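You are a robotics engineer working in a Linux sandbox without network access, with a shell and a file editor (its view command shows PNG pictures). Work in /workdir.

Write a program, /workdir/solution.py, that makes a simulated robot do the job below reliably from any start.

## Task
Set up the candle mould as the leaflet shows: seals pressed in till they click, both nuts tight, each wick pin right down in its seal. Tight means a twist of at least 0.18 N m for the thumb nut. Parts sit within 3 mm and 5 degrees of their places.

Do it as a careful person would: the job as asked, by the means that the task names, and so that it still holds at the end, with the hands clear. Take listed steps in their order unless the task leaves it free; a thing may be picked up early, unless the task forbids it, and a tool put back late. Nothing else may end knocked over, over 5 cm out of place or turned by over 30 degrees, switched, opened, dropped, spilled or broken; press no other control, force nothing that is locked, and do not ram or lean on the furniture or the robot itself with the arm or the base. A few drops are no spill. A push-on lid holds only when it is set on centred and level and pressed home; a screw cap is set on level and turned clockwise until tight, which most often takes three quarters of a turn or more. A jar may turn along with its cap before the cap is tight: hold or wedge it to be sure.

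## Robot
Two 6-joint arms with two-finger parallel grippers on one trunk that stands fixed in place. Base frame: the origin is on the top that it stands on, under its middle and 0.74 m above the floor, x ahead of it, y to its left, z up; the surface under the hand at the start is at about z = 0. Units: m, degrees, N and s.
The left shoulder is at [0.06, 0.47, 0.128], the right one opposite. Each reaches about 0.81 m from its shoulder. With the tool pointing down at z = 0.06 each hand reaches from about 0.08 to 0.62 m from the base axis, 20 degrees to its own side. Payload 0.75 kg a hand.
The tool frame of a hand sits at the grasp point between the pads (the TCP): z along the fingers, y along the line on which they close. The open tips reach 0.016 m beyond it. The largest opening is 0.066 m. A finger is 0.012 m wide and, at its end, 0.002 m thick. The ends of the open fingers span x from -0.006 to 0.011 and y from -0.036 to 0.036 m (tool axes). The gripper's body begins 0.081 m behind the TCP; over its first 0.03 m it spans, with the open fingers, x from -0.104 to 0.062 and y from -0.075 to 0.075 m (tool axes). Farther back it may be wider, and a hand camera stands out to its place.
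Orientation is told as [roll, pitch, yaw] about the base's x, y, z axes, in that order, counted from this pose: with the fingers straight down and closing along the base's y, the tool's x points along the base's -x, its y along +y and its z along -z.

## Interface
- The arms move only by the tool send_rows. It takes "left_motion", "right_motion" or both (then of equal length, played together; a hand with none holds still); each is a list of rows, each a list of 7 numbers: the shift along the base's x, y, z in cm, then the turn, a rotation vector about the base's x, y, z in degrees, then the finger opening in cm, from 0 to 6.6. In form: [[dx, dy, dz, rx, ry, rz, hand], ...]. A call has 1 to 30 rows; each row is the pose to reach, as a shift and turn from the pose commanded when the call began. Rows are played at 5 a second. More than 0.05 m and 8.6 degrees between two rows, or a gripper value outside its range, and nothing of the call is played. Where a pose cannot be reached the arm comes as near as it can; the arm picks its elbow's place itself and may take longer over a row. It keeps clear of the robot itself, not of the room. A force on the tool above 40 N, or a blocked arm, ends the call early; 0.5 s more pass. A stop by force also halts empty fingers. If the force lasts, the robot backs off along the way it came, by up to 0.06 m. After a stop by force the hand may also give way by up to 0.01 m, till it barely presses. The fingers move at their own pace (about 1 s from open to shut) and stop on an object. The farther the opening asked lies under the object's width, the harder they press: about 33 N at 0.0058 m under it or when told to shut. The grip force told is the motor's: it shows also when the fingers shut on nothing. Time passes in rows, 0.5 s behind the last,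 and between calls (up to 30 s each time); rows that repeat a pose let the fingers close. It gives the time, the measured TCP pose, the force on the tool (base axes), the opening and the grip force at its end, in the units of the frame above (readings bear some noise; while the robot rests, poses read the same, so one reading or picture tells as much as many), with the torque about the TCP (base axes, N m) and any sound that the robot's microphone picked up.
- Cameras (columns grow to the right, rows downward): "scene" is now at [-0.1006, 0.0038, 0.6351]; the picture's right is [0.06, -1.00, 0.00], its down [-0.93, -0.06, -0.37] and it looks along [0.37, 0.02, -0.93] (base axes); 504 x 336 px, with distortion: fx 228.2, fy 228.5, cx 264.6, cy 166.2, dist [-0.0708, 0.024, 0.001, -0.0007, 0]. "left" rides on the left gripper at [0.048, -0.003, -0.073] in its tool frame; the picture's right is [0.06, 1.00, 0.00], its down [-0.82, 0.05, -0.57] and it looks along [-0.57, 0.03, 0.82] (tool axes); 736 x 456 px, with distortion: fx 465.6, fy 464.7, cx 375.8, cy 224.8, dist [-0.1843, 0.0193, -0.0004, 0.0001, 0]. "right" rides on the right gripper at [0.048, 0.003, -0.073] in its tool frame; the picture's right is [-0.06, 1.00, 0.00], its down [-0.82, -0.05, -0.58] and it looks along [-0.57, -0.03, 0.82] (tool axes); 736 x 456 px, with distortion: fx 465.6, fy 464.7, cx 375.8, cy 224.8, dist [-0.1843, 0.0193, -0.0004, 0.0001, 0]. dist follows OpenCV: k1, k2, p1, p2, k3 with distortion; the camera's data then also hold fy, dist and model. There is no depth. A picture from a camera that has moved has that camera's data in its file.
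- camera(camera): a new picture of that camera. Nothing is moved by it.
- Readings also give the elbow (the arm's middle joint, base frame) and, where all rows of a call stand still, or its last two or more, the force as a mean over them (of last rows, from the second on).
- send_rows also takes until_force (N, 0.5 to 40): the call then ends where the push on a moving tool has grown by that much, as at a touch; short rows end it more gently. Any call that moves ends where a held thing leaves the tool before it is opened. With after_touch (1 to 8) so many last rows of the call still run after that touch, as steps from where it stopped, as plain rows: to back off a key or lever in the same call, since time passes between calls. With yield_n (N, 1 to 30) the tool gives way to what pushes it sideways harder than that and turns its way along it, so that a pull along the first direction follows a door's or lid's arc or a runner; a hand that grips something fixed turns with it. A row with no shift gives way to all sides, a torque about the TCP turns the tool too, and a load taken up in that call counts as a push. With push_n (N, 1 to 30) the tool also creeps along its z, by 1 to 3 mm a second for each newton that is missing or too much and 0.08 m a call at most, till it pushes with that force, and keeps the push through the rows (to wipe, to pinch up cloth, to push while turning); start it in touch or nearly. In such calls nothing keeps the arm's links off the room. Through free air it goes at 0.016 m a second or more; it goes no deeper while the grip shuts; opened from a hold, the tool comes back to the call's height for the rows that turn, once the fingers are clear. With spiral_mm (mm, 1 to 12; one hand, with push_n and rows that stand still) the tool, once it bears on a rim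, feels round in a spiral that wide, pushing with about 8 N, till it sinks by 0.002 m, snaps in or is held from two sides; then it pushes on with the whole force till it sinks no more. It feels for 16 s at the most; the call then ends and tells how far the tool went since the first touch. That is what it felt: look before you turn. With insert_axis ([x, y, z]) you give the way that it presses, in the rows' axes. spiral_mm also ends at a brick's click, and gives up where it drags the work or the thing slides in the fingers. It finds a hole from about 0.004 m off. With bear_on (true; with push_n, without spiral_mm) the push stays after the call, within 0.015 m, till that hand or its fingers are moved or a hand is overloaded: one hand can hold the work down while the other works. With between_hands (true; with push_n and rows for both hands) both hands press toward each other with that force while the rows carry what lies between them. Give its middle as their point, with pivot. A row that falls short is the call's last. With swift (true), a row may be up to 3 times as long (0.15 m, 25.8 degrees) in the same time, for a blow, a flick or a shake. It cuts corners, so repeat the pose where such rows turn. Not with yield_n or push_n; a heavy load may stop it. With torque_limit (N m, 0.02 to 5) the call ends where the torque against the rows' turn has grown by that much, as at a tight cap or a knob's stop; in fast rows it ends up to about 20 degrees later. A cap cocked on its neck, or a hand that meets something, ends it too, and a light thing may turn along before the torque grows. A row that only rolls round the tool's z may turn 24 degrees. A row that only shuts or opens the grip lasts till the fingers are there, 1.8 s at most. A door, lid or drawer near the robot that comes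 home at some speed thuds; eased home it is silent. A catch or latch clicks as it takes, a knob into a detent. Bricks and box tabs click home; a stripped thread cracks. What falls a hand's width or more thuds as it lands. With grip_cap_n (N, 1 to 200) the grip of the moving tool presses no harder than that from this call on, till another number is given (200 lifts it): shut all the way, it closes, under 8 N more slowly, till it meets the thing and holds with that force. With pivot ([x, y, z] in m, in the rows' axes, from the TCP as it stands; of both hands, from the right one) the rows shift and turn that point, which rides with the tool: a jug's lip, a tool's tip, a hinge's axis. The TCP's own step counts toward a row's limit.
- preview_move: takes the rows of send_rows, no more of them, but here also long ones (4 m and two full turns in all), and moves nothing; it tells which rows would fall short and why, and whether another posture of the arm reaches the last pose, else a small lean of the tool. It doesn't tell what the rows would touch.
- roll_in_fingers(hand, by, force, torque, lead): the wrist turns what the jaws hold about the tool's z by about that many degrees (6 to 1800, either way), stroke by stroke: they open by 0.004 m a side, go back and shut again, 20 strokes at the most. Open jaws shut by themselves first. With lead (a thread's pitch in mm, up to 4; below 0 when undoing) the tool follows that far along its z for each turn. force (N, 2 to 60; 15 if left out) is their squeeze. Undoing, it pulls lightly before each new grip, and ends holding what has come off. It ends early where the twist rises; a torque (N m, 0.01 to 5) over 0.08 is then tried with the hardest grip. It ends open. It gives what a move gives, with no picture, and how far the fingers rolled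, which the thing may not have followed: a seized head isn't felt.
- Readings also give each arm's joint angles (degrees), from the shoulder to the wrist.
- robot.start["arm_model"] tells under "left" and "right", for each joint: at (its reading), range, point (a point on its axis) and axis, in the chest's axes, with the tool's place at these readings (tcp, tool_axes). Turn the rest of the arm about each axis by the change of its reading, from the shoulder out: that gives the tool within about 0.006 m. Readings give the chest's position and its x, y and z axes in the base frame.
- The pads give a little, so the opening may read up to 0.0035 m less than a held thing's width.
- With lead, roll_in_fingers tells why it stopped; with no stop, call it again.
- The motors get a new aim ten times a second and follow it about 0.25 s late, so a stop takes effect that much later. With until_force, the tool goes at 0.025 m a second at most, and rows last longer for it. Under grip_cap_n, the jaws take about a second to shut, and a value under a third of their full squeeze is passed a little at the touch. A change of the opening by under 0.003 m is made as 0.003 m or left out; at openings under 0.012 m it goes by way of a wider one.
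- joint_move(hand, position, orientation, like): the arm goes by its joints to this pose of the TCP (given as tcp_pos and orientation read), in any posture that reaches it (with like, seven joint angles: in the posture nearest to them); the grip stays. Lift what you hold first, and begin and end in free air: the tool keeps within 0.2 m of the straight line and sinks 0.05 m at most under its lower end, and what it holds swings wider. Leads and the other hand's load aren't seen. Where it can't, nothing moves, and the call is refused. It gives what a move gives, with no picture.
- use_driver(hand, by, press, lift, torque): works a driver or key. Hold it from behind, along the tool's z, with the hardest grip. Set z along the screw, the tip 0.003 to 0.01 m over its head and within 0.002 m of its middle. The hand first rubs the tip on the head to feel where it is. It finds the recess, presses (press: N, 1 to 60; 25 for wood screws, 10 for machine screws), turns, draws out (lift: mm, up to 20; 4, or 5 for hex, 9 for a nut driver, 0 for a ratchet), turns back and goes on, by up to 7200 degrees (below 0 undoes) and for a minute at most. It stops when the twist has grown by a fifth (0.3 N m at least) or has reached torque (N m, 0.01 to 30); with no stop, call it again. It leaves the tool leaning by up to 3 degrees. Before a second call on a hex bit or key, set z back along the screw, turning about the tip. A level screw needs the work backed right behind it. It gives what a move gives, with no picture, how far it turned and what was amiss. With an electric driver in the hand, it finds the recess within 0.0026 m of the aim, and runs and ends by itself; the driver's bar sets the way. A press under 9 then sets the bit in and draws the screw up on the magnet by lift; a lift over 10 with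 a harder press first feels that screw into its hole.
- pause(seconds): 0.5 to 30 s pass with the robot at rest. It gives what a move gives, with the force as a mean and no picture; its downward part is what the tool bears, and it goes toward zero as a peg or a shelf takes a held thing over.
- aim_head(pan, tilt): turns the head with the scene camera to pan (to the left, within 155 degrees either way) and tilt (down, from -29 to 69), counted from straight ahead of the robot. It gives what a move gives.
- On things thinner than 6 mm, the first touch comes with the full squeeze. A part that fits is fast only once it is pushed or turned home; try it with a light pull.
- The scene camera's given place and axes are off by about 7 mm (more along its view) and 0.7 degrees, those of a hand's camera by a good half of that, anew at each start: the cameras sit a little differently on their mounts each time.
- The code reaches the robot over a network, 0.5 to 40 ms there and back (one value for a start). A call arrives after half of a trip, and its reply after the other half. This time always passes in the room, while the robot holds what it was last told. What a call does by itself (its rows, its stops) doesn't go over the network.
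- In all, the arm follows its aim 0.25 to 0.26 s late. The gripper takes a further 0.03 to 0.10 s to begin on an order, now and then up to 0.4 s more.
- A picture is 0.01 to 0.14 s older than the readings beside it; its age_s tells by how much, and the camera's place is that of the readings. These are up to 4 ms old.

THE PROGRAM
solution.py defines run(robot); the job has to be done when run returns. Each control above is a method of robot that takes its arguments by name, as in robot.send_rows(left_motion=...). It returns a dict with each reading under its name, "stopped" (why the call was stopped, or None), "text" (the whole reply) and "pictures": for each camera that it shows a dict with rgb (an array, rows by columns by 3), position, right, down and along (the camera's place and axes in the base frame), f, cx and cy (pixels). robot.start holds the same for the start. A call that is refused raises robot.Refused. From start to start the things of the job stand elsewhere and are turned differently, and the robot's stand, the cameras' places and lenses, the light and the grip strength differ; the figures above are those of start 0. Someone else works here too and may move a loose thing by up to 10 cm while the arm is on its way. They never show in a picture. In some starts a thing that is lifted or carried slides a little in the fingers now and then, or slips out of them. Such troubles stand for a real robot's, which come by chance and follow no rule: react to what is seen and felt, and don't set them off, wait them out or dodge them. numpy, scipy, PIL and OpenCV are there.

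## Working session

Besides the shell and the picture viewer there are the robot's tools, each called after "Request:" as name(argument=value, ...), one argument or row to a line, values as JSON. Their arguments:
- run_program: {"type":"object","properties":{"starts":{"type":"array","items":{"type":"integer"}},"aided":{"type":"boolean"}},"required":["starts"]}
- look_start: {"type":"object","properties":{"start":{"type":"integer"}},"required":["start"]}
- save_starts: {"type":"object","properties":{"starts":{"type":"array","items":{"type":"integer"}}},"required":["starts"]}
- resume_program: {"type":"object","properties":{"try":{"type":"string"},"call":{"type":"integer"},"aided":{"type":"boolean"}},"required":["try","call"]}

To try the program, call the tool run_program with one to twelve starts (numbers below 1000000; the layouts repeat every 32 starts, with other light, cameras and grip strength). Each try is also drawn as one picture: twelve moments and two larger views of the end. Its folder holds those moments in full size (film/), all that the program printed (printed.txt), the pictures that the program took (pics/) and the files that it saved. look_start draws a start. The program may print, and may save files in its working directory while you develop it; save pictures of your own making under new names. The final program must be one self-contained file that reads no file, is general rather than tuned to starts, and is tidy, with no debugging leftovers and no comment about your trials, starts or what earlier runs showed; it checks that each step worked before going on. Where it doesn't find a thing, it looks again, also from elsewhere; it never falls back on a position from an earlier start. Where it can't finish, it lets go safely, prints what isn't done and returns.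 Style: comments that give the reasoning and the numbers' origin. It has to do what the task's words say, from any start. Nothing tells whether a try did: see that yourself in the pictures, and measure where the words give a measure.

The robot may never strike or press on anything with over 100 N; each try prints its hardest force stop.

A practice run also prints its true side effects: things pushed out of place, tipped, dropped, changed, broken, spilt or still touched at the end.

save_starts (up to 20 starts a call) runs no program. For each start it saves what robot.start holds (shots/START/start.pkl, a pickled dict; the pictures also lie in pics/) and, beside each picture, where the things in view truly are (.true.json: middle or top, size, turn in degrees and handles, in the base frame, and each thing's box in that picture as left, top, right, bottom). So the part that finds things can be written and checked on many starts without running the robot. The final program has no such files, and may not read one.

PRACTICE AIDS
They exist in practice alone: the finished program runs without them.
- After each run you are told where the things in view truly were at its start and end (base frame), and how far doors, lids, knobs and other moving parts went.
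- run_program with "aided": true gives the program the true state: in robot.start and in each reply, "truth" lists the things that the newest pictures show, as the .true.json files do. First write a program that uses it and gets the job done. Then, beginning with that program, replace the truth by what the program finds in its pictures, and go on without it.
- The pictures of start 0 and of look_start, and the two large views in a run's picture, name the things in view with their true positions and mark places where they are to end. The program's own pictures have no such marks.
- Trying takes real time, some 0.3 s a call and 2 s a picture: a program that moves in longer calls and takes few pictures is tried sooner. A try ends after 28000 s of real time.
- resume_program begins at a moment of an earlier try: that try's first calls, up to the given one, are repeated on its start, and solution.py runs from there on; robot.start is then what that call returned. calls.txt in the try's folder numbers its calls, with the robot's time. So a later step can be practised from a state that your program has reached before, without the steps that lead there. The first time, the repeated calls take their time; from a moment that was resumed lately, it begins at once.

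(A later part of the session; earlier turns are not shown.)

```bash
cd /workdir && sed -n 1,520p src/m9_job.py
```

```text
# ---------------------------------------------------------------------------
# The job
# ---------------------------------------------------------------------------

# For each kind: the height of its underside where it can first touch the mould, the height at
# which it is let go, and the push in N that seats it. A nut is let go on the tip of its post. A
# pin is let go 14 mm high, where the fingers still clear the bridge, and then pushed down.
WAY_IN = {"seal": (BASE_TOP, SEAT_Z["seal"], 6), "tube": (43 * MM, SEAT_Z["tube"], 8),
          "pan": (POST_TOP, SEAT_Z["pan"], 6), "bridge": (POST_TOP, SEAT_Z["bridge"], 6),
          "nut": (POST_TOP, 148 * MM, 3), "pin": (139 * MM, 40 * MM, 0)}
LIFT = 45 * MM
HOVER = 15 * MM
NUT_PITCH = 1.25 * MM
# Where to aim, in mm, when a part has failed to go in. x is the way that the hand's camera
# looks, along which it judges least well.
SECOND_AIMS = [(0, 0), (0, 0), (1.5, 0), (-1.5, 0), (0, 1.5), (0, -1.5), (3, 0), (-3, 0)]


class Plan:
    """pick is None for a part already in hand. If not final, place is a spot on the table at
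    which the part changes hands or grips."""

    def __init__(self, cost, pick, place, final):
        self.cost, self.pick, self.place, self.final = cost, pick, place, final


class Job(Bench):

    def __init__(self, robot):
        super().__init__(robot)
        # An extra cost for each (part, arm, lean) that has led to trouble.
        self.shunned = collections.Counter()

    # ----- planning

    def allowed(self, station):
        """The controller keeps the arm off the robot by rules of its own, so it is asked."""
        if station.allowed is None:
            self.make_way_for(station.arm)
            station.allowed = station.arm.allows(station.arm.reach(station.tool))
        return station.allowed

    def free_spots(self, part, room, goal):
        """Poses at which the part could be set down, those on its way to the goal first."""
        places = TABLE[::14, ::14][self.area[::14, ::14]]
        detour = [norm(p - part.pose[:3, 3]) + 1.5 * norm(p - goal[:3, 3]) for p in places]
        for place in places[np.argsort(detour)]:
            for yaw in [0] if part.round else range(0, 360, 30):
                if place[0] > 0.08 and room.has_space(part, upright(*place[:2], yaw * DEG)):
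                    yield upright(*place[:2], yaw * DEG)

    def plan(self, part, x, aside=False):
        """The easiest way to get the part to its seat, x along the base."""
        entry, release, _ = WAY_IN[part.kind]
        goal, room = self.base.pose @ upright(x, 0, 0, release), self.room(part)

        def usable(hands, at, rise, taking):
            found = {(arm, grip): best_station(arm, grip, part, at, room, grip.wide if taking else grip.loose, rise)
                     for arm, grip in hands}
            for (arm, grip), station in found.items():
                if station:
                    station.cost += self.shunned[part, arm, grip.lean]
            return {hand: station for hand, station in found.items() if station}

        def pairs(picks, places, final):
            return sorted((Plan(hand[1].cost + place.cost + (picks[hand].cost if picks[hand] else 0), picks[hand], place, final)
                           for hand, place in places.items() if hand in picks), key=lambda plan: plan.cost)

        def holds(hands):
            held = {(arm, arm.grip): None for arm in self.arms if arm.load is part}
            return held or usable(hands, part.pose, LIFT, True)

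        rise = entry - release + HOVER
        seats = usable(itertools.product(self.arms, grips_of(part)), goal, rise, False)
        picks = holds(seats)
        plans = [] if aside else pairs(picks, usable(picks, goal, rise, False) if part.held else seats, True)
        # A cost over 10 means gaps of a few millimetres; a change of grip is safer than that.
        if part.kind != "pin" and not (plans and plans[0].cost < 10):
            picks = holds(itertools.product(self.arms, grips_of(part, relay=True)))
            seats = dict(sorted(seats.items(), key=lambda item: item[1].cost + item[0][1].cost)[:8])
            relays = []
            for spot in self.free_spots(part, room, goal) if picks else []:
                onward = pairs(usable(seats, spot, LIFT, True), seats, True)
                for plan in pairs(picks, usable(picks, spot, LIFT, False), False)[:3] if onward else []:
                    plan.cost += onward[0].cost + 5
                    relays.append(plan)
                if len(relays) > 20:
                    break
            plans = sorted(plans + relays, key=lambda plan: plan.cost)
        for plan in plans[:20]:
            if (plan.pick is None or self.allowed(plan.pick)) and self.allowed(plan.place):
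                return plan
        raise Trouble(f"no grip gets the {part.name} to its seat")

    # ----- taking up

    def lookout(self, pick):
        """Above the part and, if the fingers lean forward, back far enough for the camera to see it."""
        arm, room = pick.arm, self.room()
        pinch, backward = apply(pick.tool, PINCH), np.cross(pick.tool[:3, 1], -UP)
        options = []
        for up, back in itertools.product((LIFT, 0.065, 0.09), (0, 0.02, 0.04, 0.06)):
            tool = shifted(pick.tool, up * UP + back * backward)
            q, ray = arm.reach(tool), apply(inverse(tool @ arm.mount), pinch)
            if q is not None:
                # The picture's upper edge is at a slope of 0.5.
                unseen = max(-ray[1] / ray[2] - 0.25, 0)
                tight = max(10 * MM - room.clearance(arm, q, Body(pick.grip.wide)), 0)
                options.append((up + back + unseen + 20 * tight, q))
        return min(options, key=lambda option: option[0])[1]

    def measure(self, part, view):
        """The pose at which a close view shows a loose part, or None if it isn't there."""
        found = []
        for flip in (0,) if part.round else (0, np.pi):
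            seen = copy.copy(part)
            seen.pose = part.pose @ pose(about_z(flip))
            turning = 0 if part.round else 3
            for spread in (sizes(9, 9, 3, 0, 0, turning), np.zeros(6)):
                frame = pose(p=apply(seen.pose, part.height * UP))
                fit = fit_parts(view, [seen], self.standing(part), frame, sizes(5, 5, 2, 0, 0, turning), spread)
                seen.pose = fit.motion @ seen.pose
            found.append((fit.support, seen.pose))
            NOTE("measure", part.name, flip, fit.support, fit.count, seen.pose, part.pose)  # DEV
        support, at = max(found, key=lambda item: item[0])
        return at if support > BORNE_OUT else None

    def take(self, part, pick):
        arm, grip = pick.arm, pick.grip
        arm.opening = grip.wide
        self.go(arm, self.lookout(pick))
        seen, before = self.measure(part, self.look(arm)), part.pose
        if seen is None:
            self.find_again(part)
            raise Moved(f"the {part.name} was not where it had been seen")
        # A height that seems wrong is the arm's error, so it counts for this grip alone.
        part.pose = upright(*seen[:2, 3], yaw_of(seen), before[2, 3])
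        q = arm.reach(part.pose @ inverse(before) @ pick.tool)
        if q is None or norm(gap(before, seen)[3:]) > 1 or self.room(part).clearance(arm, q, Body(grip.wide)) < MM:
            raise Trouble(f"the {part.name} needs another grip")
        at = seen @ inverse(before) @ pick.part_pose
        tool = at @ grip.pose
        arm.glide(raised(tool, LIFT))
        arm.move(arm.line(raised(tool, 12 * MM), 10 * MM) + arm.line(tool, 4 * MM, raised(tool, 12 * MM)))
        arm.settle(tool, PINCH, 0.7 * MM)
        arm.set_fingers(0)
        # The pads give by up to 3.5 mm, and a seal squashes by an eighth.
        short = grip.width - arm.read("opening")
        NOTE("grip", part.name, short, arm.read("grip_force"), at, arm.tool())  # DEV
        if not -2 * MM < short < 4 * MM + grip.width / 6 * (part.kind == "seal"):
            arm.set_fingers(grip.wide)
            self.withdraw(arm)
            raise Trouble(f"the fingers did not close on the {part.name}")
        arm.load, arm.grip, arm.grasp, part.held = part, copy.copy(grip), inverse(at) @ arm.tool(), True
        arm.glide(raised(tool, LIFT), 6 * MM)

    # ----- setting down

    def fit_grasp(self, arm, view):
        """How the part sits in the fingers: much as it was taken, unless it has clearly slid along
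        the pads or swung about them."""
        part, tool = arm.load, arm.tool()
        if part.kind == "seal":
            part.squash = min(1, (arm.read("opening") + 0.5 * MM) / (2 * part.r - 5.4 * MM))
        swing = 0.7 if part.round else 2
        found = []
        for bonus, sigma, spread in ((0.1, sizes(1.5, 1, 1.5, 1, swing, 1), sizes(3, 1.5, 3, 0, 0, 0)),
                                     (0.0, sizes(6, 1, 6, 1, 8, 1), sizes(12, 1.5, 12, 0, 16, 0))):
            part.pose = tool @ inverse(arm.grasp)
            for _ in range(1 + (not bonus)):
                fit = fit_parts(view, [part], [], tool @ pose(p=PINCH), sigma, spread)
                part.pose, spread = fit.motion @ part.pose, spread / 6
            found.append((fit.support + bonus, part.pose))
            NOTE("grasp", part.name, fit.support, fit.count, untwist(inverse(tool @ pose(p=PINCH)) @ part.pose @ arm.grasp @ pose(p=PINCH)), part.pose)  # DEV
        support, part.pose = max(found, key=lambda item: item[0])
        if support < BORNE_OUT:
            part.pose = tool @ inverse(arm.grasp)
        arm.grasp = arm.grip.pose = inverse(part.pose) @ tool

    def hover(self, place):
        """Carries the part to above its place and looks at it there."""
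        arm = place.arm
        q = joints_for(arm.shoulder, raised(place.part_pose @ arm.grasp, place.rise))
        if q is None:
            raise Trouble(f"out of the {arm.hand} arm's reach")
        self.go(arm, q)
        view = self.look(arm)
        self.fit_grasp(arm, view)
        return view

    def lower(self, arm, at, entry, push):
        """Lowers the held part to the pose `at`. It is lined up 4 mm above `entry`, the height over
        that pose at which it can first touch, and goes on in stages so that it never bears hard
        on something that blocks it. Returns whether it got down."""
        part, tool = arm.load, at @ arm.grasp
        if arm.reach(tool) is None or self.room(part).clearance(arm, arm.reach(tool), Body(arm.grip.width)) < -MM:
            raise Trouble(f"the {part.name} sits too badly in the fingers")
        above = raised(tool, entry + 4 * MM)
        arm.glide(above, 5 * MM)
        arm.settle(above, inverse(arm.grasp)[:3, 3], 0.4 * MM, 0.04 if part.round else 0.09)
        for height in np.arange(entry - 8 * MM, 4 * MM, -22 * MM):
            done = arm.follow(arm.line(raised(tool, height), 3 * MM))
            NOTE("stage", part.name, height, gap(raised(tool, height), arm.tool()), arm.read("force"))  # DEV
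            if not done or arm.tool()[2, 3] > tool[2, 3] + height + 4 * MM:
                return False
        done = arm.press(tool, -push * UP)
        NOTE("stage", part.name, 0, gap(tool, arm.tool()), arm.read("force"))  # DEV
        return done and arm.tool()[2, 3] < tool[2, 3] + (2 if part.kind == "nut" else 3.5) * MM

    def withdraw(self, arm):
        path = self.room().way_up(arm, arm.q(), Body(OPEN))[1:]
        if path:
            arm.move(arm.line(arm.tool(path[0]), 4 * MM) + path[1:])

    def let_go(self, arm, at):
        """The push is taken off first, or the hand would drop as the fingers open."""
        part = arm.load
        arm.follow([arm.q()], hold=0)
        arm.set_fingers(arm.grip.loose)
        arm.load, part.held, part.pose, part.squash = None, False, at, 1.0

    def put_down(self, place):
        self.hover(place)
        self.lower(place.arm, place.part_pose, 4 * MM, 4)
        self.let_go(place.arm, place.part_pose)
        self.withdraw(place.arm)

    def mould_is_gone(self):
        support, weight, at = appraise(self.base, self.base.pose, [self.overview()], self.standing())
        NOTE("gone", support, weight, gap(self.base.pose, at))  # DEV
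        return weight > 0.05 and (support < 0.3 or norm(gap(self.base.pose, at)[:2]) > 6 * MM)

    def put_in(self, place, misses):
        """Brings the held part into the mould. Returns the pose at which it sits there as the arm
        reckons, or None if it didn't go in and is back above."""
        arm, part = place.arm, place.arm.load
        entry, release, push = WAY_IN[part.kind]
        view = self.hover(place)
        frame = raised(place.part_pose, entry - release)
        fit = fit_parts(view, self.mould(), self.standing() + [part], frame, sizes(1.5, 1.5, 0.7, 0.05, 0.05, 0.4),
                        sizes(4, 4, 0, 0, 0, 1))
        NOTE("local", part.name, fit.support, fit.count, gap(frame, fit.motion @ frame))  # DEV
        seen = fit.support > BORNE_OUT and fit.count > 30
        if not seen and self.mould_is_gone():
            self.find_mould()
            raise Moved("the mould has been moved")
        at = (fit.motion if seen else np.eye(4)) @ place.part_pose
        at = at @ pose(p=MM * np.r_[SECOND_AIMS[misses % len(SECOND_AIMS)], 0])
        heard = len(self.link.sounds)
        down = self.lower(arm, at, entry - release, push)
        if part.kind == "seal":
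            for harder in (16, 24) if down else ():
                if "snap" not in self.link.sounds[heard:]:
                    arm.press(at @ arm.grasp, -harder * UP)
                    NOTE("stage", part.name, -harder * MM, gap(at @ arm.grasp, arm.tool()), arm.read("force"))  # DEV
            down = "snap" in self.link.sounds[heard:]
        if down:
            return at
        arm.glide(raised(at @ arm.grasp, place.rise), 6 * MM)
        return None

    # ----- nuts and pins

    def wrench(self, arm):
        """Turns a seated nut on in steps of 2 degrees. The reading includes up to 0.1 N m of the
        joint's friction, so 0.32 leaves more than the 0.18 asked; from about 0.55 the mould would
        turn along. Returns False if the nut turns on freely or the joint runs out."""
        tight, start = False, arm.aim[5]
        while not tight and arm.aim[5] < min(start + 50 * DEG, 170 * DEG):
            arm.roll(2 * DEG)
            tight = arm.read("torque")[2] > 0.32
            NOTE("wrench", arm.q_read()[5], arm.read("torque")[2])  # DEV
        arm.roll(arm.q_read()[5] - arm.aim[5])
        return tight

    def screw_down(self, arm, nut, at):
        """Strokes of 308 degrees, with the nut on the last joint's axis. About nine bring it down."""
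        height = at[2, 3]
        for _ in range(14):
            # The fingertips stay 3.5 mm above the nut's underside, and so above the bridge.
            q = joints_for(arm.shoulder, pose(FINGERS_DOWN, (*at[:2, 3], height + 19.5 * MM)))
            if arm.aim is None:
                arm.take_charge()
            arm.roll(-155 * DEG - arm.aim[5])
            arm.settle(arm.tool(np.r_[q[:5], arm.q()[5]]), (0, 0, 10 * MM), 0.7 * MM)
            arm.set_fingers(0)
            if abs(arm.read("opening") - 26.5 * MM) > 3 * MM:
                arm.set_fingers(36 * MM)
                return False
            begun = arm.q()[5]
            free = arm.roll(308 * DEG, torque_limit=0.1)
            height = max(height - NUT_PITCH * (arm.q()[5] - begun) / (2 * np.pi), SEAT_Z["nut"])
            NOTE("stroke", free, height, arm.q()[5] - begun, arm.read("torque"), arm.read("opening"))  # DEV
            tight = not free and self.wrench(arm)
            arm.set_fingers(36 * MM)
            if tight:
                nut.pose[2, 3] = height
                return True
        return False

    def poke(self, part, force):
        """Pushes a part that stands high in the mould down with the shut fingertips."""
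        room = self.room(part)
        options = [best_station(arm, poke, part, part.pose, room, 0, 25 * MM) for arm in self.arms for poke in pokes_of(part)]
        options = sorted(filter(None, options), key=lambda s: s.cost + s.grip.cost + norm(s.arm.tool()[:3, 3] - s.tool[:3, 3]) * 4)
        station = next((s for s in options[:6] if self.allowed(s)), None)
        if station is None:
            raise Trouble(f"no finger gets at the {part.name}")
        arm, above = station.arm, raised(station.tool, 20 * MM)
        arm.opening = 0
        self.go(arm, arm.reach(above))
        arm.settle(raised(station.tool, 16 * MM), (0, 0, 16 * MM), 0.7 * MM)
        arm.press(station.tool, -force * UP, 1.5 * MM)
        NOTE("poke", gap(station.tool, arm.tool()), arm.read("force"))  # DEV
        arm.glide(above)

    # ----- checking

    def excess_height(self, part):
        """How much higher than its pose in the mould the part is seen, or None if it isn't seen
        there from either of two places."""
        view = None
        for _ in range(2):
            view, displaced = self.view_mould(part, view)
            if displaced is None:
                self.find_mould()
                continue
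            seen = copy.copy(part)
            seen.pose = displaced @ part.pose
            fit = fit_parts(view, [seen], self.standing(part), pose(p=seen.middle()), sizes(0.8, 0.8, 6, 0.3, 0.3, 0.3),
                            sizes(1.5, 1.5, 12, 0, 0, 0))
            NOTE("seated", part.name, fit.support, fit.count, fit.x)  # DEV
            if fit.support > BORNE_OUT:
                return fit.x[2]
        return None

    def finish(self, arm, part, at, x):
        """Lets go of a part that has gone in, drives it home, and checks that it sits right."""
        if part.kind == "nut":
            arm.roll(max(155 * DEG - arm.aim[5], 0), torque_limit=0.15)
            NOTE("first", gap(at @ arm.grasp, arm.tool())[:3], arm.read("torque"))  # DEV
            arm.follow([arm.q()]); z = arm.tool(); arm.press(z, 6 * UP)  # DEV
            NOTE("pull", gap(z, arm.tool())[:3], arm.read("force"))  # DEV
            arm.press(z, -2 * UP)  # DEV
        self.let_go(arm, self.base.pose @ upright(x, 0, 0, at[2, 3]))
        part.placed = True
        home = part.kind != "nut" or self.screw_down(arm, part, at)
        self.withdraw(arm)
        part.pose[2, 3] = SEAT_Z[part.kind]
        if part.kind == "pin":
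            self.poke(part, 4)
        excess = self.excess_height(part)
        if home and excess is not None and abs(excess) < 2.5 * MM:
            return
        part.placed = False
        if excess is None:
            self.find_again(part)
        else:
            part.pose = raised(part.pose, excess)
        raise Trouble(f"the {part.name} does not sit right")

    def recover(self):
        """After a stop: forgets a part that has left the fingers, and gets the hands into free air."""
        for arm in self.arms:
            if arm.load:
                self.link.call("pause", seconds=1.5)
                if arm.read("opening") < arm.grip.width * 0.6:
                    part, arm.load = arm.load, None
                    part.held, part.squash = False, 1.0
                    part.pose = arm.tool() @ inverse(arm.grasp)
                    self.find_again(part)

    def install(self, part, x):
        misses, aside = 0, False
        for _ in range(10):
            plan = None
            try:
                if part.pose is None:
                    self.find_again(part)
                plan = self.plan(part, x, aside and part.held)
                NOTE("plan", part.name, plan.cost, plan.final, plan.place.arm.hand, plan.place.grip.lean, plan.place.part_pose)  # DEV
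                aside = False
                if plan.pick:
                    self.take(part, plan.pick)
                if not plan.final:
                    self.put_down(plan.place)
                    continue
                at = self.put_in(plan.place, misses)
                if at is not None:
                    return self.finish(plan.place.arm, part, at, x)
                misses += 1
                aside = misses % 4 == 0 and part.kind != "pin"
                if misses % 2 == 0 and self.view_mould()[1] is None:
                    self.find_mould()
            except Lost:
                raise
            except Trouble as trouble:
                print(f"{part.name}: {trouble}")
                NOTE("trouble", str(trouble))  # DEV
                if plan and not isinstance(trouble, Moved):
                    self.shunned[part, plan.place.arm, plan.place.grip.lean] += 3
                self.recover()
        raise Trouble(f"the {part.name} could not be put in")

    def easiest(self, jobs):
        costs = []
        for job in jobs if len(jobs) > 1 else []:
            try:
                costs.append(self.plan(*job).cost)
            except Trouble:
                costs.append(np.inf)
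            if costs[-1] < 3:
                break
        return jobs[int(np.argmin(costs or [0]))]

    def step(self, kind):
        """One step of the leaflet. Within it, whatever is easiest goes first, which also makes
        room for the rest."""
        while True:
            loose = [p for p in self.kit if p.kind == kind and not p.placed]
            if not loose:
                return
            filled = [apply(inverse(self.base.pose), p.middle())[0] for p in self.kit if p.kind == kind and p.placed]
            empty = [x for x in {"nut": (-POST_X, POST_X), "pin": SOCKET_X[::-1]}.get(kind, (0,))
                     if all(abs(x - other) > 0.02 for other in filled)]
            # The hand comes from the small end with the pins, so the far ones go in first.
            jobs = [(p, x) for p in loose for x in ([SOCKET_X[p.size]] if p.r else empty[:1 if kind == "pin" else 2])]
            self.install(*self.easiest(jobs))

    def clear_hands(self):
        for arm in self.arms:
            self.park(arm)


def run(robot):
    job = Job(robot)
    try:
        job.survey()
        for kind in ("seal", "tube", "pan", "bridge", "nut", "pin"):
            job.step(kind)
        print("The mould is set up.")
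    except Trouble as trouble:
        print(f"Stopped: {trouble}. Not done: {', '.join(p.name for p in job.kit if not p.placed)}.")
    job.clear_hands()
```

```bash
cd /workdir && cat src/m1_math.py src/m2_shapes.py
```

```text
import collections
import copy
import heapq
import itertools

import cv2
import numpy as np
from scipy.linalg import block_diag
from scipy.spatial import ConvexHull
from scipy.spatial.transform import Rotation

MM = 1e-3
DEG = np.pi / 180
UP = np.array([0, 0, 1.0])
NOTE = lambda *a: None  # DEV


class Trouble(Exception):
    """A step did not work; the caller may try it again."""


class Moved(Trouble):
    """A thing has been moved, and found again."""


class Lost(Trouble):
    """A thing is nowhere to be seen."""


# ---------------------------------------------------------------------------
# Poses: 4 x 4 matrices, metres and radians
# ---------------------------------------------------------------------------

def pose(R=np.eye(3), p=(0, 0, 0)):
    M = np.eye(4)
    M[:3, :3], M[:3, 3] = R, p
    return M


def inverse(M):
    return pose(M[:3, :3].T, -M[:3, :3].T @ M[:3, 3])


def turn(w):
    return cv2.Rodrigues(np.asarray(w, float))[0]


def turn_of(R):
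    return Rotation.from_matrix(R).as_rotvec()


def twist(x):
    return pose(turn(x[3:6]), x[:3])


def untwist(M):
    return np.r_[M[:3, 3], turn_of(M[:3, :3])]


def about_x(a):
    c, s = np.cos(a), np.sin(a)
    return np.array([[1, 0, 0], [0, c, -s], [0, s, c]])


def about_y(a):
    c, s = np.cos(a), np.sin(a)
    return np.array([[c, 0, s], [0, 1, 0], [-s, 0, c]])


def about_z(a):
    c, s = np.cos(a), np.sin(a)
    return np.array([[c, -s, 0], [s, c, 0], [0, 0, 1]])


def apply(M, P):
    return np.asarray(P) @ M[:3, :3].T + M[:3, 3]


def shifted(M, d):
    return pose(M[:3, :3], M[:3, 3] + d)


def raised(M, h):
    return shifted(M, (0, 0, h))


def nudged(M, x):
    """M shifted by x[:3] and turned by x[3:] about its own origin, both in the outer axes."""
    return pose(turn(x[3:6]) @ M[:3, :3], M[:3, 3] + x[:3])


def gap(M, goal):
    """The nudge that takes M to goal."""
    return np.r_[goal[:3, 3] - M[:3, 3], turn_of(goal[:3, :3] @ M[:3, :3].T)]


def upright(x, y, yaw=0.0, z=0.0):
    return pose(about_z(yaw), (x, y, z))


def yaw_of(M):
    return np.arctan2(M[1, 0], M[0, 0])


def tilt_of(M):
    return np.arccos(np.clip(M[2, 2], -1, 1))


def norm(v):
    return float(np.linalg.norm(v))


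def wrap(a):
    return (a + np.pi) % (2 * np.pi) - np.pi


# ---------------------------------------------------------------------------
# Arm geometry, read off robot.start["arm_model"]
# ---------------------------------------------------------------------------

FINGERS_DOWN = np.diag([-1.0, 1.0, -1.0])
SHOULDER = {"left": np.array([0.06, 0.47, 0.128]), "right": np.array([0.06, -0.47, 0.128])}
UPPER_ARM = np.array([0.05955, 0, 0.3])
FOREARM, HAND = 0.3, 0.1997
# The joints turn about z, y, y, z, y, z. These are the left arm's ranges as planned with; the
# right arm's mirror them. preview_move refuses the waist beyond 77 degrees inward and 64
# outward. The elbow is kept from straightening and the wrist bent one way, off their
# singular poses.
JOINT_RANGE = np.array([(-75.5, 62), (-62, 66), (33, 157), (-125, 125), (16, 120), (-167, 167)]) * DEG


def skeleton(shoulder, q):
    """Points on the six joint axes, the axes, and the tool pose, given the shoulder's pose."""
    R, p, points, axes = shoulder[:3, :3], shoulder[:3, 3], [], []
    for j, link in enumerate([None, None, UPPER_ARM, None, (0, 0, FOREARM), None]):
        if link is not None:
            p = p + R @ link
        roll = j in (0, 3, 5)
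        points.append(p)
        axes.append(R[:, 2 if roll else 1])
        R = R @ (about_z if roll else about_y)(q[j])
    return np.array(points), np.array(axes), pose(R, p + HAND * R[:, 2])


def forward(shoulder, q):
    return skeleton(shoulder, q)[2]


def jacobian(shoulder, q, at=None):
    points, axes, tool = skeleton(shoulder, q)
    at = tool[:3, 3] if at is None else at
    return np.hstack([np.cross(axes, at - points), axes]).T


def joints_for(shoulder, M):
    """The elbow-up, wrist-bent joint angles for a tool pose; None beyond the arm's length."""
    M = inverse(shoulder) @ M
    d = M[:3, 3] - HAND * M[:3, 2]
    upper, crook = norm(UPPER_ARM), np.arctan2(UPPER_ARM[0], UPPER_ARM[2])
    c = (d @ d - upper ** 2 - FOREARM ** 2) / (2 * upper * FOREARM)
    if abs(c) > 1:
        return None
    bend = np.arccos(c)
    waist = np.arctan2(d[1], d[0])
    lift = (np.arctan2(np.hypot(d[0], d[1]), d[2]) - crook
            - np.arctan2(FOREARM * np.sin(bend), upper + FOREARM * c))
    elbow = bend + crook
    W = (about_z(waist) @ about_y(lift + elbow)).T @ M[:3, :3]
    return np.array([waist, lift, elbow, np.arctan2(W[1, 2], W[0, 2]),
                     np.arccos(np.clip(W[2, 2], -1, 1)), np.arctan2(W[2, 1], -W[2, 0])])


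def leeway(hand, q):
    """How far each joint is from the nearer end of its range."""
    q = q if hand == "left" else q * (-1, 1, 1, -1, 1, -1)
    return np.minimum(q - JOINT_RANGE[:, 0], JOINT_RANGE[:, 1] - q)


def leaning(azimuth, lean):
    """Tool axes with the fingers closing level. The camera looks toward azimuth; a positive
    lean swings the fingers that way (camera below), a negative one back (camera on top)."""
    return about_z(azimuth) @ about_y(-lean) @ FINGERS_DOWN
# ---------------------------------------------------------------------------
# The kit. Sizes were measured in close-up pictures. A part's frame has its origin
# in the middle of its underside, z up, and x from the small mould to the large one.
# ---------------------------------------------------------------------------

SIZES = ("small", "medium", "large")
SOCKET_X = np.array([-56.1, -7.1, 50]) * MM
TUBE_R = np.array([16, 20, 24]) * MM
POST_X, POST_R, POST_TOP = 98 * MM, 4 * MM, 152 * MM
BASE_TOP = 20 * MM
FLANGE = 15 * MM
# Height of each part's underside in the finished mould.
SEAT_Z = {"seal": 15 * MM, "tube": 31 * MM, "pan": 101 * MM, "bridge": 123 * MM,
          "nut": 139 * MM, "pin": 26 * MM}


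class Cylinder:
    def __init__(self, r, z0, z1, x=0.0):
        self.r, self.z0, self.z1, self.x = r, z0, z1, x

    def ring(self, r, z, n):
        a = np.arange(n) * 2 * np.pi / n
        return np.c_[self.x + r * np.cos(a), r * np.sin(a), np.full(n, z)]

    def corners(self):
        return np.vstack([self.ring(self.r, z, 12) for z in (self.z0, self.z1)])

    def loop(self):
        """Points round the side, seen from above, and their outward normals."""
        P = self.ring(self.r, 0, int(self.r / (0.5 * MM)) + 8)
        return P, (P - (self.x, 0, 0)) / self.r

    def balls(self, step):
        """Rows of x, y, z, radius that cover the surface; a rod is a string of beads."""
        if self.r < 5 * MM:
            z = np.arange(self.z1 - self.r / 2, self.z0, -4 * MM)
            return np.c_[np.full(len(z), self.x), 0 * z, z, np.full(len(z), self.r)]
        rings = [(self.r, z) for z in np.arange(self.z1, self.z0, -step)]
        rings += [(r, self.z1) for r in np.arange(self.r - step, 0, -step)]
        P = np.vstack([self.ring(r, z, int(2 * np.pi * r / step) + 3) for r, z in rings])
        return np.c_[P, np.zeros(len(P))]

    def contains(self, P, grow):
        return ((np.hypot(P[:, 0] - self.x, P[:, 1]) < self.r + grow)
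                & (P[:, 2] > self.z0 - grow) & (P[:, 2] < self.z1 + grow))

    def hides(self, P, eye, grow):
        """Which sight lines from the points P to the eye pass through the solid. It is grown all
        round but at the top, so that what stands on it isn't hidden."""
        d, o = eye - P + 1e-12, P[:, :2] - (self.x, 0)
        a, b = (d[:, :2] ** 2).sum(1), (o * d[:, :2]).sum(1)
        disc = b * b - a * ((o * o).sum(1) - (self.r + grow) ** 2)
        root = np.sqrt(np.maximum(disc, 0))
        ta, tb = (self.z0 - grow - P[:, 2]) / d[:, 2], (self.z1 - grow / 5 - P[:, 2]) / d[:, 2]
        enter = np.maximum(np.maximum((-b - root) / a, np.minimum(ta, tb)), 0)
        leave = np.minimum(np.minimum((-b + root) / a, np.maximum(ta, tb)), 1)
        return (disc > 0) & (leave > enter)


class Box:
    def __init__(self, x, y, z, corner=1.5):
        """Ranges in millimetres, and how far the upright edges are rounded."""
        self.lo, self.hi = np.array([x, y, z], float).T * MM
        self.z0, self.z1, self.corner = self.lo[2], self.hi[2], corner * MM

    def loop(self):
        P, out = [], []
        for along, across in ((0, 1), (1, 0)):
            a, b = self.lo[along] + self.corner, self.hi[along] - self.corner
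            t = np.linspace(a, b, min(int((b - a) / (3 * MM)) + 3, 36))
            for level, sign in ((self.lo[across], -1), (self.hi[across], 1)):
                P.append(np.outer(t, np.eye(3)[along]) + level * np.eye(3)[across])
                out.append(np.tile(sign * np.eye(3)[across], (len(t), 1)))
        return np.vstack(P), np.vstack(out)

    def corners(self):
        return np.array(list(itertools.product(*zip(self.lo, self.hi))))

    def balls(self, step):
        axes = [np.linspace(a, b, int((b - a) / step) + 2) for a, b in zip(self.lo, self.hi)]
        P = np.array(list(itertools.product(*axes)))
        P = P[((P[:, :2] == self.lo[:2]).any(1) | (P == self.hi).any(1))]
        return np.c_[P, np.zeros(len(P))]

    def contains(self, P, grow):
        return ((P > self.lo - grow) & (P < self.hi + grow)).all(1)

    def hides(self, P, eye, grow):
        d = eye - P + 1e-12
        ta, tb = (self.lo - grow - P) / d, (self.hi + (grow, grow, -grow / 5) - P) / d
        return np.minimum(np.maximum(ta, tb).min(1), 1) > np.maximum(np.minimum(ta, tb).max(1), 0)


def solids_of(kind, r):
    if kind == "seal":
        return [Cylinder(r + 1 * MM, 0, FLANGE), Cylinder(r - 2.3 * MM, FLANGE, 27 * MM)]
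    if kind == "tube":
        return [Cylinder(r, 0, 75 * MM)]
    if kind == "base":
        return [Box((-115, 115), (-40, 40), (0, BASE_TOP / MM), 8)] + [
            Cylinder(POST_R, BASE_TOP, POST_TOP, s * POST_X) for s in (-1, 1)]
    return {"pan": [Box((-111, 111), (-29, 29), (0, 22))],
            "bridge": [Box((-110.8, 110.8), (-9, 9), (0, 16))],
            "nut": [Cylinder(14 * MM, 0, 16 * MM)],
            "pin": [Cylinder(1.5 * MM, 0, 113 * MM), Cylinder(7 * MM, 113 * MM, 133 * MM)],
            "block": [Box((-68, 68), (-15, 15), (0, 38))],
            # The leaflet with its prop; its frame leans with it, in the middle of its lower edge.
            "leaflet": [Box((-212, 212), (0, 165), (0, 308))]}[kind]


def hidden(P, eye, parts, grow=1.5 * MM):
    """Which of the points P the parts hide from the eye."""
    gone = np.zeros(len(P), bool)
    for part in parts:
        back = inverse(part.pose)
        for solid in part.solids:
            gone[~gone] = solid.hides(apply(back, P[~gone]), apply(back, eye), grow)
    return gone


def planes_of(points):
    return np.unique(np.round(ConvexHull(points).equations, 6), axis=0)


class Part:
    def __init__(self, kind, size=None, at=None):
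        self.kind, self.size, self.pose = kind, size, at
        self.r = TUBE_R[size] if kind in ("seal", "tube") else None
        self.name = f"{SIZES[size]} {kind}" if self.r else kind
        self.round = kind in ("seal", "tube", "nut", "pin")
        self.solids = solids_of(kind, self.r)
        self.balls = np.vstack([s.balls((18 if kind == "leaflet" else 7) * MM) for s in self.solids])
        self.corners = np.vstack([s.corners() for s in self.solids])
        self.height = self.corners[:, 2].max()
        self.placed = self.held = False
        self.squash = 1.0

    def middle(self):
        return apply(self.pose, (0, 0, self.height / 2))


# ---------------------------------------------------------------------------
# Clearance
# ---------------------------------------------------------------------------

# The gripper as convex pieces in the tool frame, drawn round it in pictures that the other
# hand took. A finger is given for the +y side, with y counted from its pad.
def finger_piece(*levels):
    return MM * np.array([(x, y, z) for xs, ys, z in levels for x in xs for y in ys], float)


FINGER_TIP = finger_piece(((-4, 9), (0, 3), 16), ((-6, 10), (6,), 9), ((-15, 16), (0, 13), -8))
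FINGER = finger_piece(((-15, 16), (0, 13), -8), ((-29, 29), (3,), -41), ((-20, 20), (26,), -37),
                      ((-29, 29), (4, 26), -68))
GRIPPER_BODY = [Box((-28, 22), (-75, 75), (-96, -68)).corners(),       # rail
                Box((-40, 22), (-25, 25), (-190, -96)).corners(),      # motors
                Box((22, 62), (-11, 11), (-92, -70)).corners(),        # hand camera
                Box((-104, -40), (-23, 23), (-137, -90)).corners()]    # bracket opposite
OPEN = 66 * MM
AMPLE = 40 * MM
# On its way the arm strays from the planned path by up to a centimetre.
MARGIN = 18 * MM


class Body:
    """What rides on the wrist: the gripper at some opening and perhaps a held part."""
    cache = {}

    def __init__(self, opening, held=None, grasp=None):
        key = round(opening / MM)
        if key not in self.cache:
            pieces = [(piece + (0, key * MM / 2, 0)) * (1, side, 1)
                      for piece in (FINGER_TIP, FINGER) for side in (1, -1)] + GRIPPER_BODY
            self.cache[key] = pieces, [planes_of(p) for p in pieces]
        pieces, planes = self.cache[key]
        if held is not None:
            load = [apply(inverse(grasp), s.corners()) for s in held.solids]
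            pieces, planes = pieces + load, planes + [planes_of(p) for p in load]
        self.corners, self.planes = np.vstack(pieces), np.vstack(planes).astype(np.float32)
        self.starts = np.cumsum([0] + [len(p) for p in planes[:-1]])
        self.lo, self.hi = self.corners.min(0) - AMPLE, self.corners.max(0) + AMPLE


class Room:
    """The table and everything on it, as a cloud of small balls."""

    def __init__(self, parts, extra=(), floor=0.0):
        """Everything below `floor` counts as solid."""
        self.floor = floor
        clouds = [np.c_[apply(p.pose, p.balls[:, :3]), p.balls[:, 3]] for p in parts]
        # The robot's own camera pole and arm bases. The controller refuses poses near them,
        # so they are drawn generously.
        z = np.arange(0, 0.7, 0.015)
        clouds.append(np.c_[-0.02 - 0.1 * z, 0 * z, z, np.where(z < 0.03, 0.06, 0.045)])
        for shoulder in SHOULDER.values():
            foot = Cylinder(0.11, 0, 0.025).balls(0.015)
            clouds += [foot + (*shoulder[:2], 0, 0.005), [(*shoulder[:2], 0.06, 0.075)]]
        balls = np.vstack(clouds + list(extra))
        self.centres, self.radii = balls[:, :3].T.astype(np.float32), balls[:, 3].astype(np.float32)
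        self.tall = balls[balls[:, 2] + balls[:, 3] > 0.07][::2]

    def clearance(self, arm, q, body):
        """Smallest gap between the arm and the room, counted up to AMPLE."""
        points, _, tool = skeleton(arm.shoulder, q)
        least = min(AMPLE, apply(tool, body.corners)[:, 2].min() - self.floor)
        back = inverse(tool).astype(np.float32)
        local = back[:3, :3] @ self.centres + back[:3, 3:]
        near = ((local + self.radii > body.lo[:, None]) & (local - self.radii < body.hi[:, None])).all(0)
        if near.any():
            d = body.planes[:, :3] @ local[:, near] + body.planes[:, 3:]
            d = np.min([piece.max(0) for piece in np.split(d, body.starts[1:])], axis=0)
            least = min(least, (d - self.radii[near]).min())
        # The forearm, as a capsule of 4 cm from elbow to wrist.
        elbow, along = points[2], points[4] - points[2]
        rel = self.tall[:, :3] - elbow
        rel -= np.clip(rel @ along / (along @ along), 0, 1)[:, None] * along
        return float(min(least, (np.sqrt((rel * rel).sum(1)) - self.tall[:, 3]).min() - 0.04))

    def passable(self, arm, a, b, body, margin):
        """Whether the straight way in joint space keeps the margin. Each step is no longer
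        than the gap just found allows."""
        sweep = np.abs(b - a) @ (0.7, 0.7, 0.55, 0.3, 0.3, 0.14) + 1e-9
        s = 0.0
        while s < 1:
            free = self.clearance(arm, a + s * (b - a), body)
            if free < margin:
                return False
            s += max(free - margin / 2, 3 * MM) / sweep
        return True

    def way_up(self, arm, q, body):
        """Joint angles a centimetre apart, from q straight up to where the arm is clear."""
        path, gaps, tool = [q], [self.clearance(arm, q, body)], arm.tool(q)
        while gaps[-1] < MARGIN and len(path) < 16:
            q = arm.reach(raised(tool, 0.01 * len(path)))
            if q is None or np.abs(q - path[-1]).max() > 0.3:
                break
            path.append(q)
            gaps.append(self.clearance(arm, q, body))
        return path[:np.argmax(np.array(gaps) - 0.2 * MM * np.arange(len(gaps))) + 1]

    def has_space(self, part, at):
        """Whether the part would stand 3 cm from everything else, seen from above."""
        local = np.abs(apply(inverse(at), self.centres.T)[:, :2]) - np.abs(part.corners[:, :2]).max(0)
        return (local.max(1) - self.radii).min() > 0.03

    def route(self, arm, start, goal, body, margin):
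        """Joint waypoints from start to goal: the shortest way over a small road map of poses
        above and behind both ends. Ends that are themselves tight are left and entered with
        a margin to match."""
        nodes = [start, goal]
        for q in (start, goal):
            M = arm.tool(q)
            inward = arm.shoulder[:3, 3] - M[:3, 3]
            inward = np.r_[inward[:2], 0] / norm(inward[:2])
            for up, back in itertools.product((0.03, 0.07, 0.13, 0.2), (0, 0.05, 0.12)):
                for way in (inward, np.array([-1.0, 0, 0]))[:2 if back else 1]:
                    nodes.append(arm.reach(shifted(M, way * back + (0, 0, up))))
            # Leaning the whole arm back lifts the hand even where going straight up is out of range.
            nodes += [q - (0, back * DEG, 0, 0, 0, 0) for back in (5, 12, 22) if q[1] > (back - 55) * DEG]
            for roll in (q[5], (start[5] + goal[5]) / 2):
                nodes.append(np.r_[q[0], np.array([-20, 90, 0, 100]) * DEG, roll])
        nodes = [q for q in nodes if q is not None]
        free = [self.clearance(arm, q, body) for q in nodes]
        places = [arm.tool(q)[:3, 3] for q in nodes]
        queue, reached = [(0.0, 0.0, [0])], set()
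        length = lambda i, j: norm(places[i] - places[j]) + 0.05 * np.abs(nodes[i] - nodes[j]).max()
        while queue:
            _, cost, path = heapq.heappop(queue)
            j = path[-1]
            if j in reached:
                continue
            if len(path) > 1:
                i = path[-2]
                need = min(margin, min(free[i], free[j]) - 2 * MM)
                if need < margin - 2 * MM and length(i, j) > 0.15:
                    continue
                if not self.passable(arm, nodes[i], nodes[j], body, need):
                    continue
            if j == 1:
                return [nodes[k] for k in path]
            reached.add(j)
            for k in range(1, len(nodes)):
                if k not in reached and (k == 1 or free[k] > margin):
                    step = cost + length(j, k) + 0.02
                    heapq.heappush(queue, (step + length(k, 1), step, path + [k]))
        return None
```

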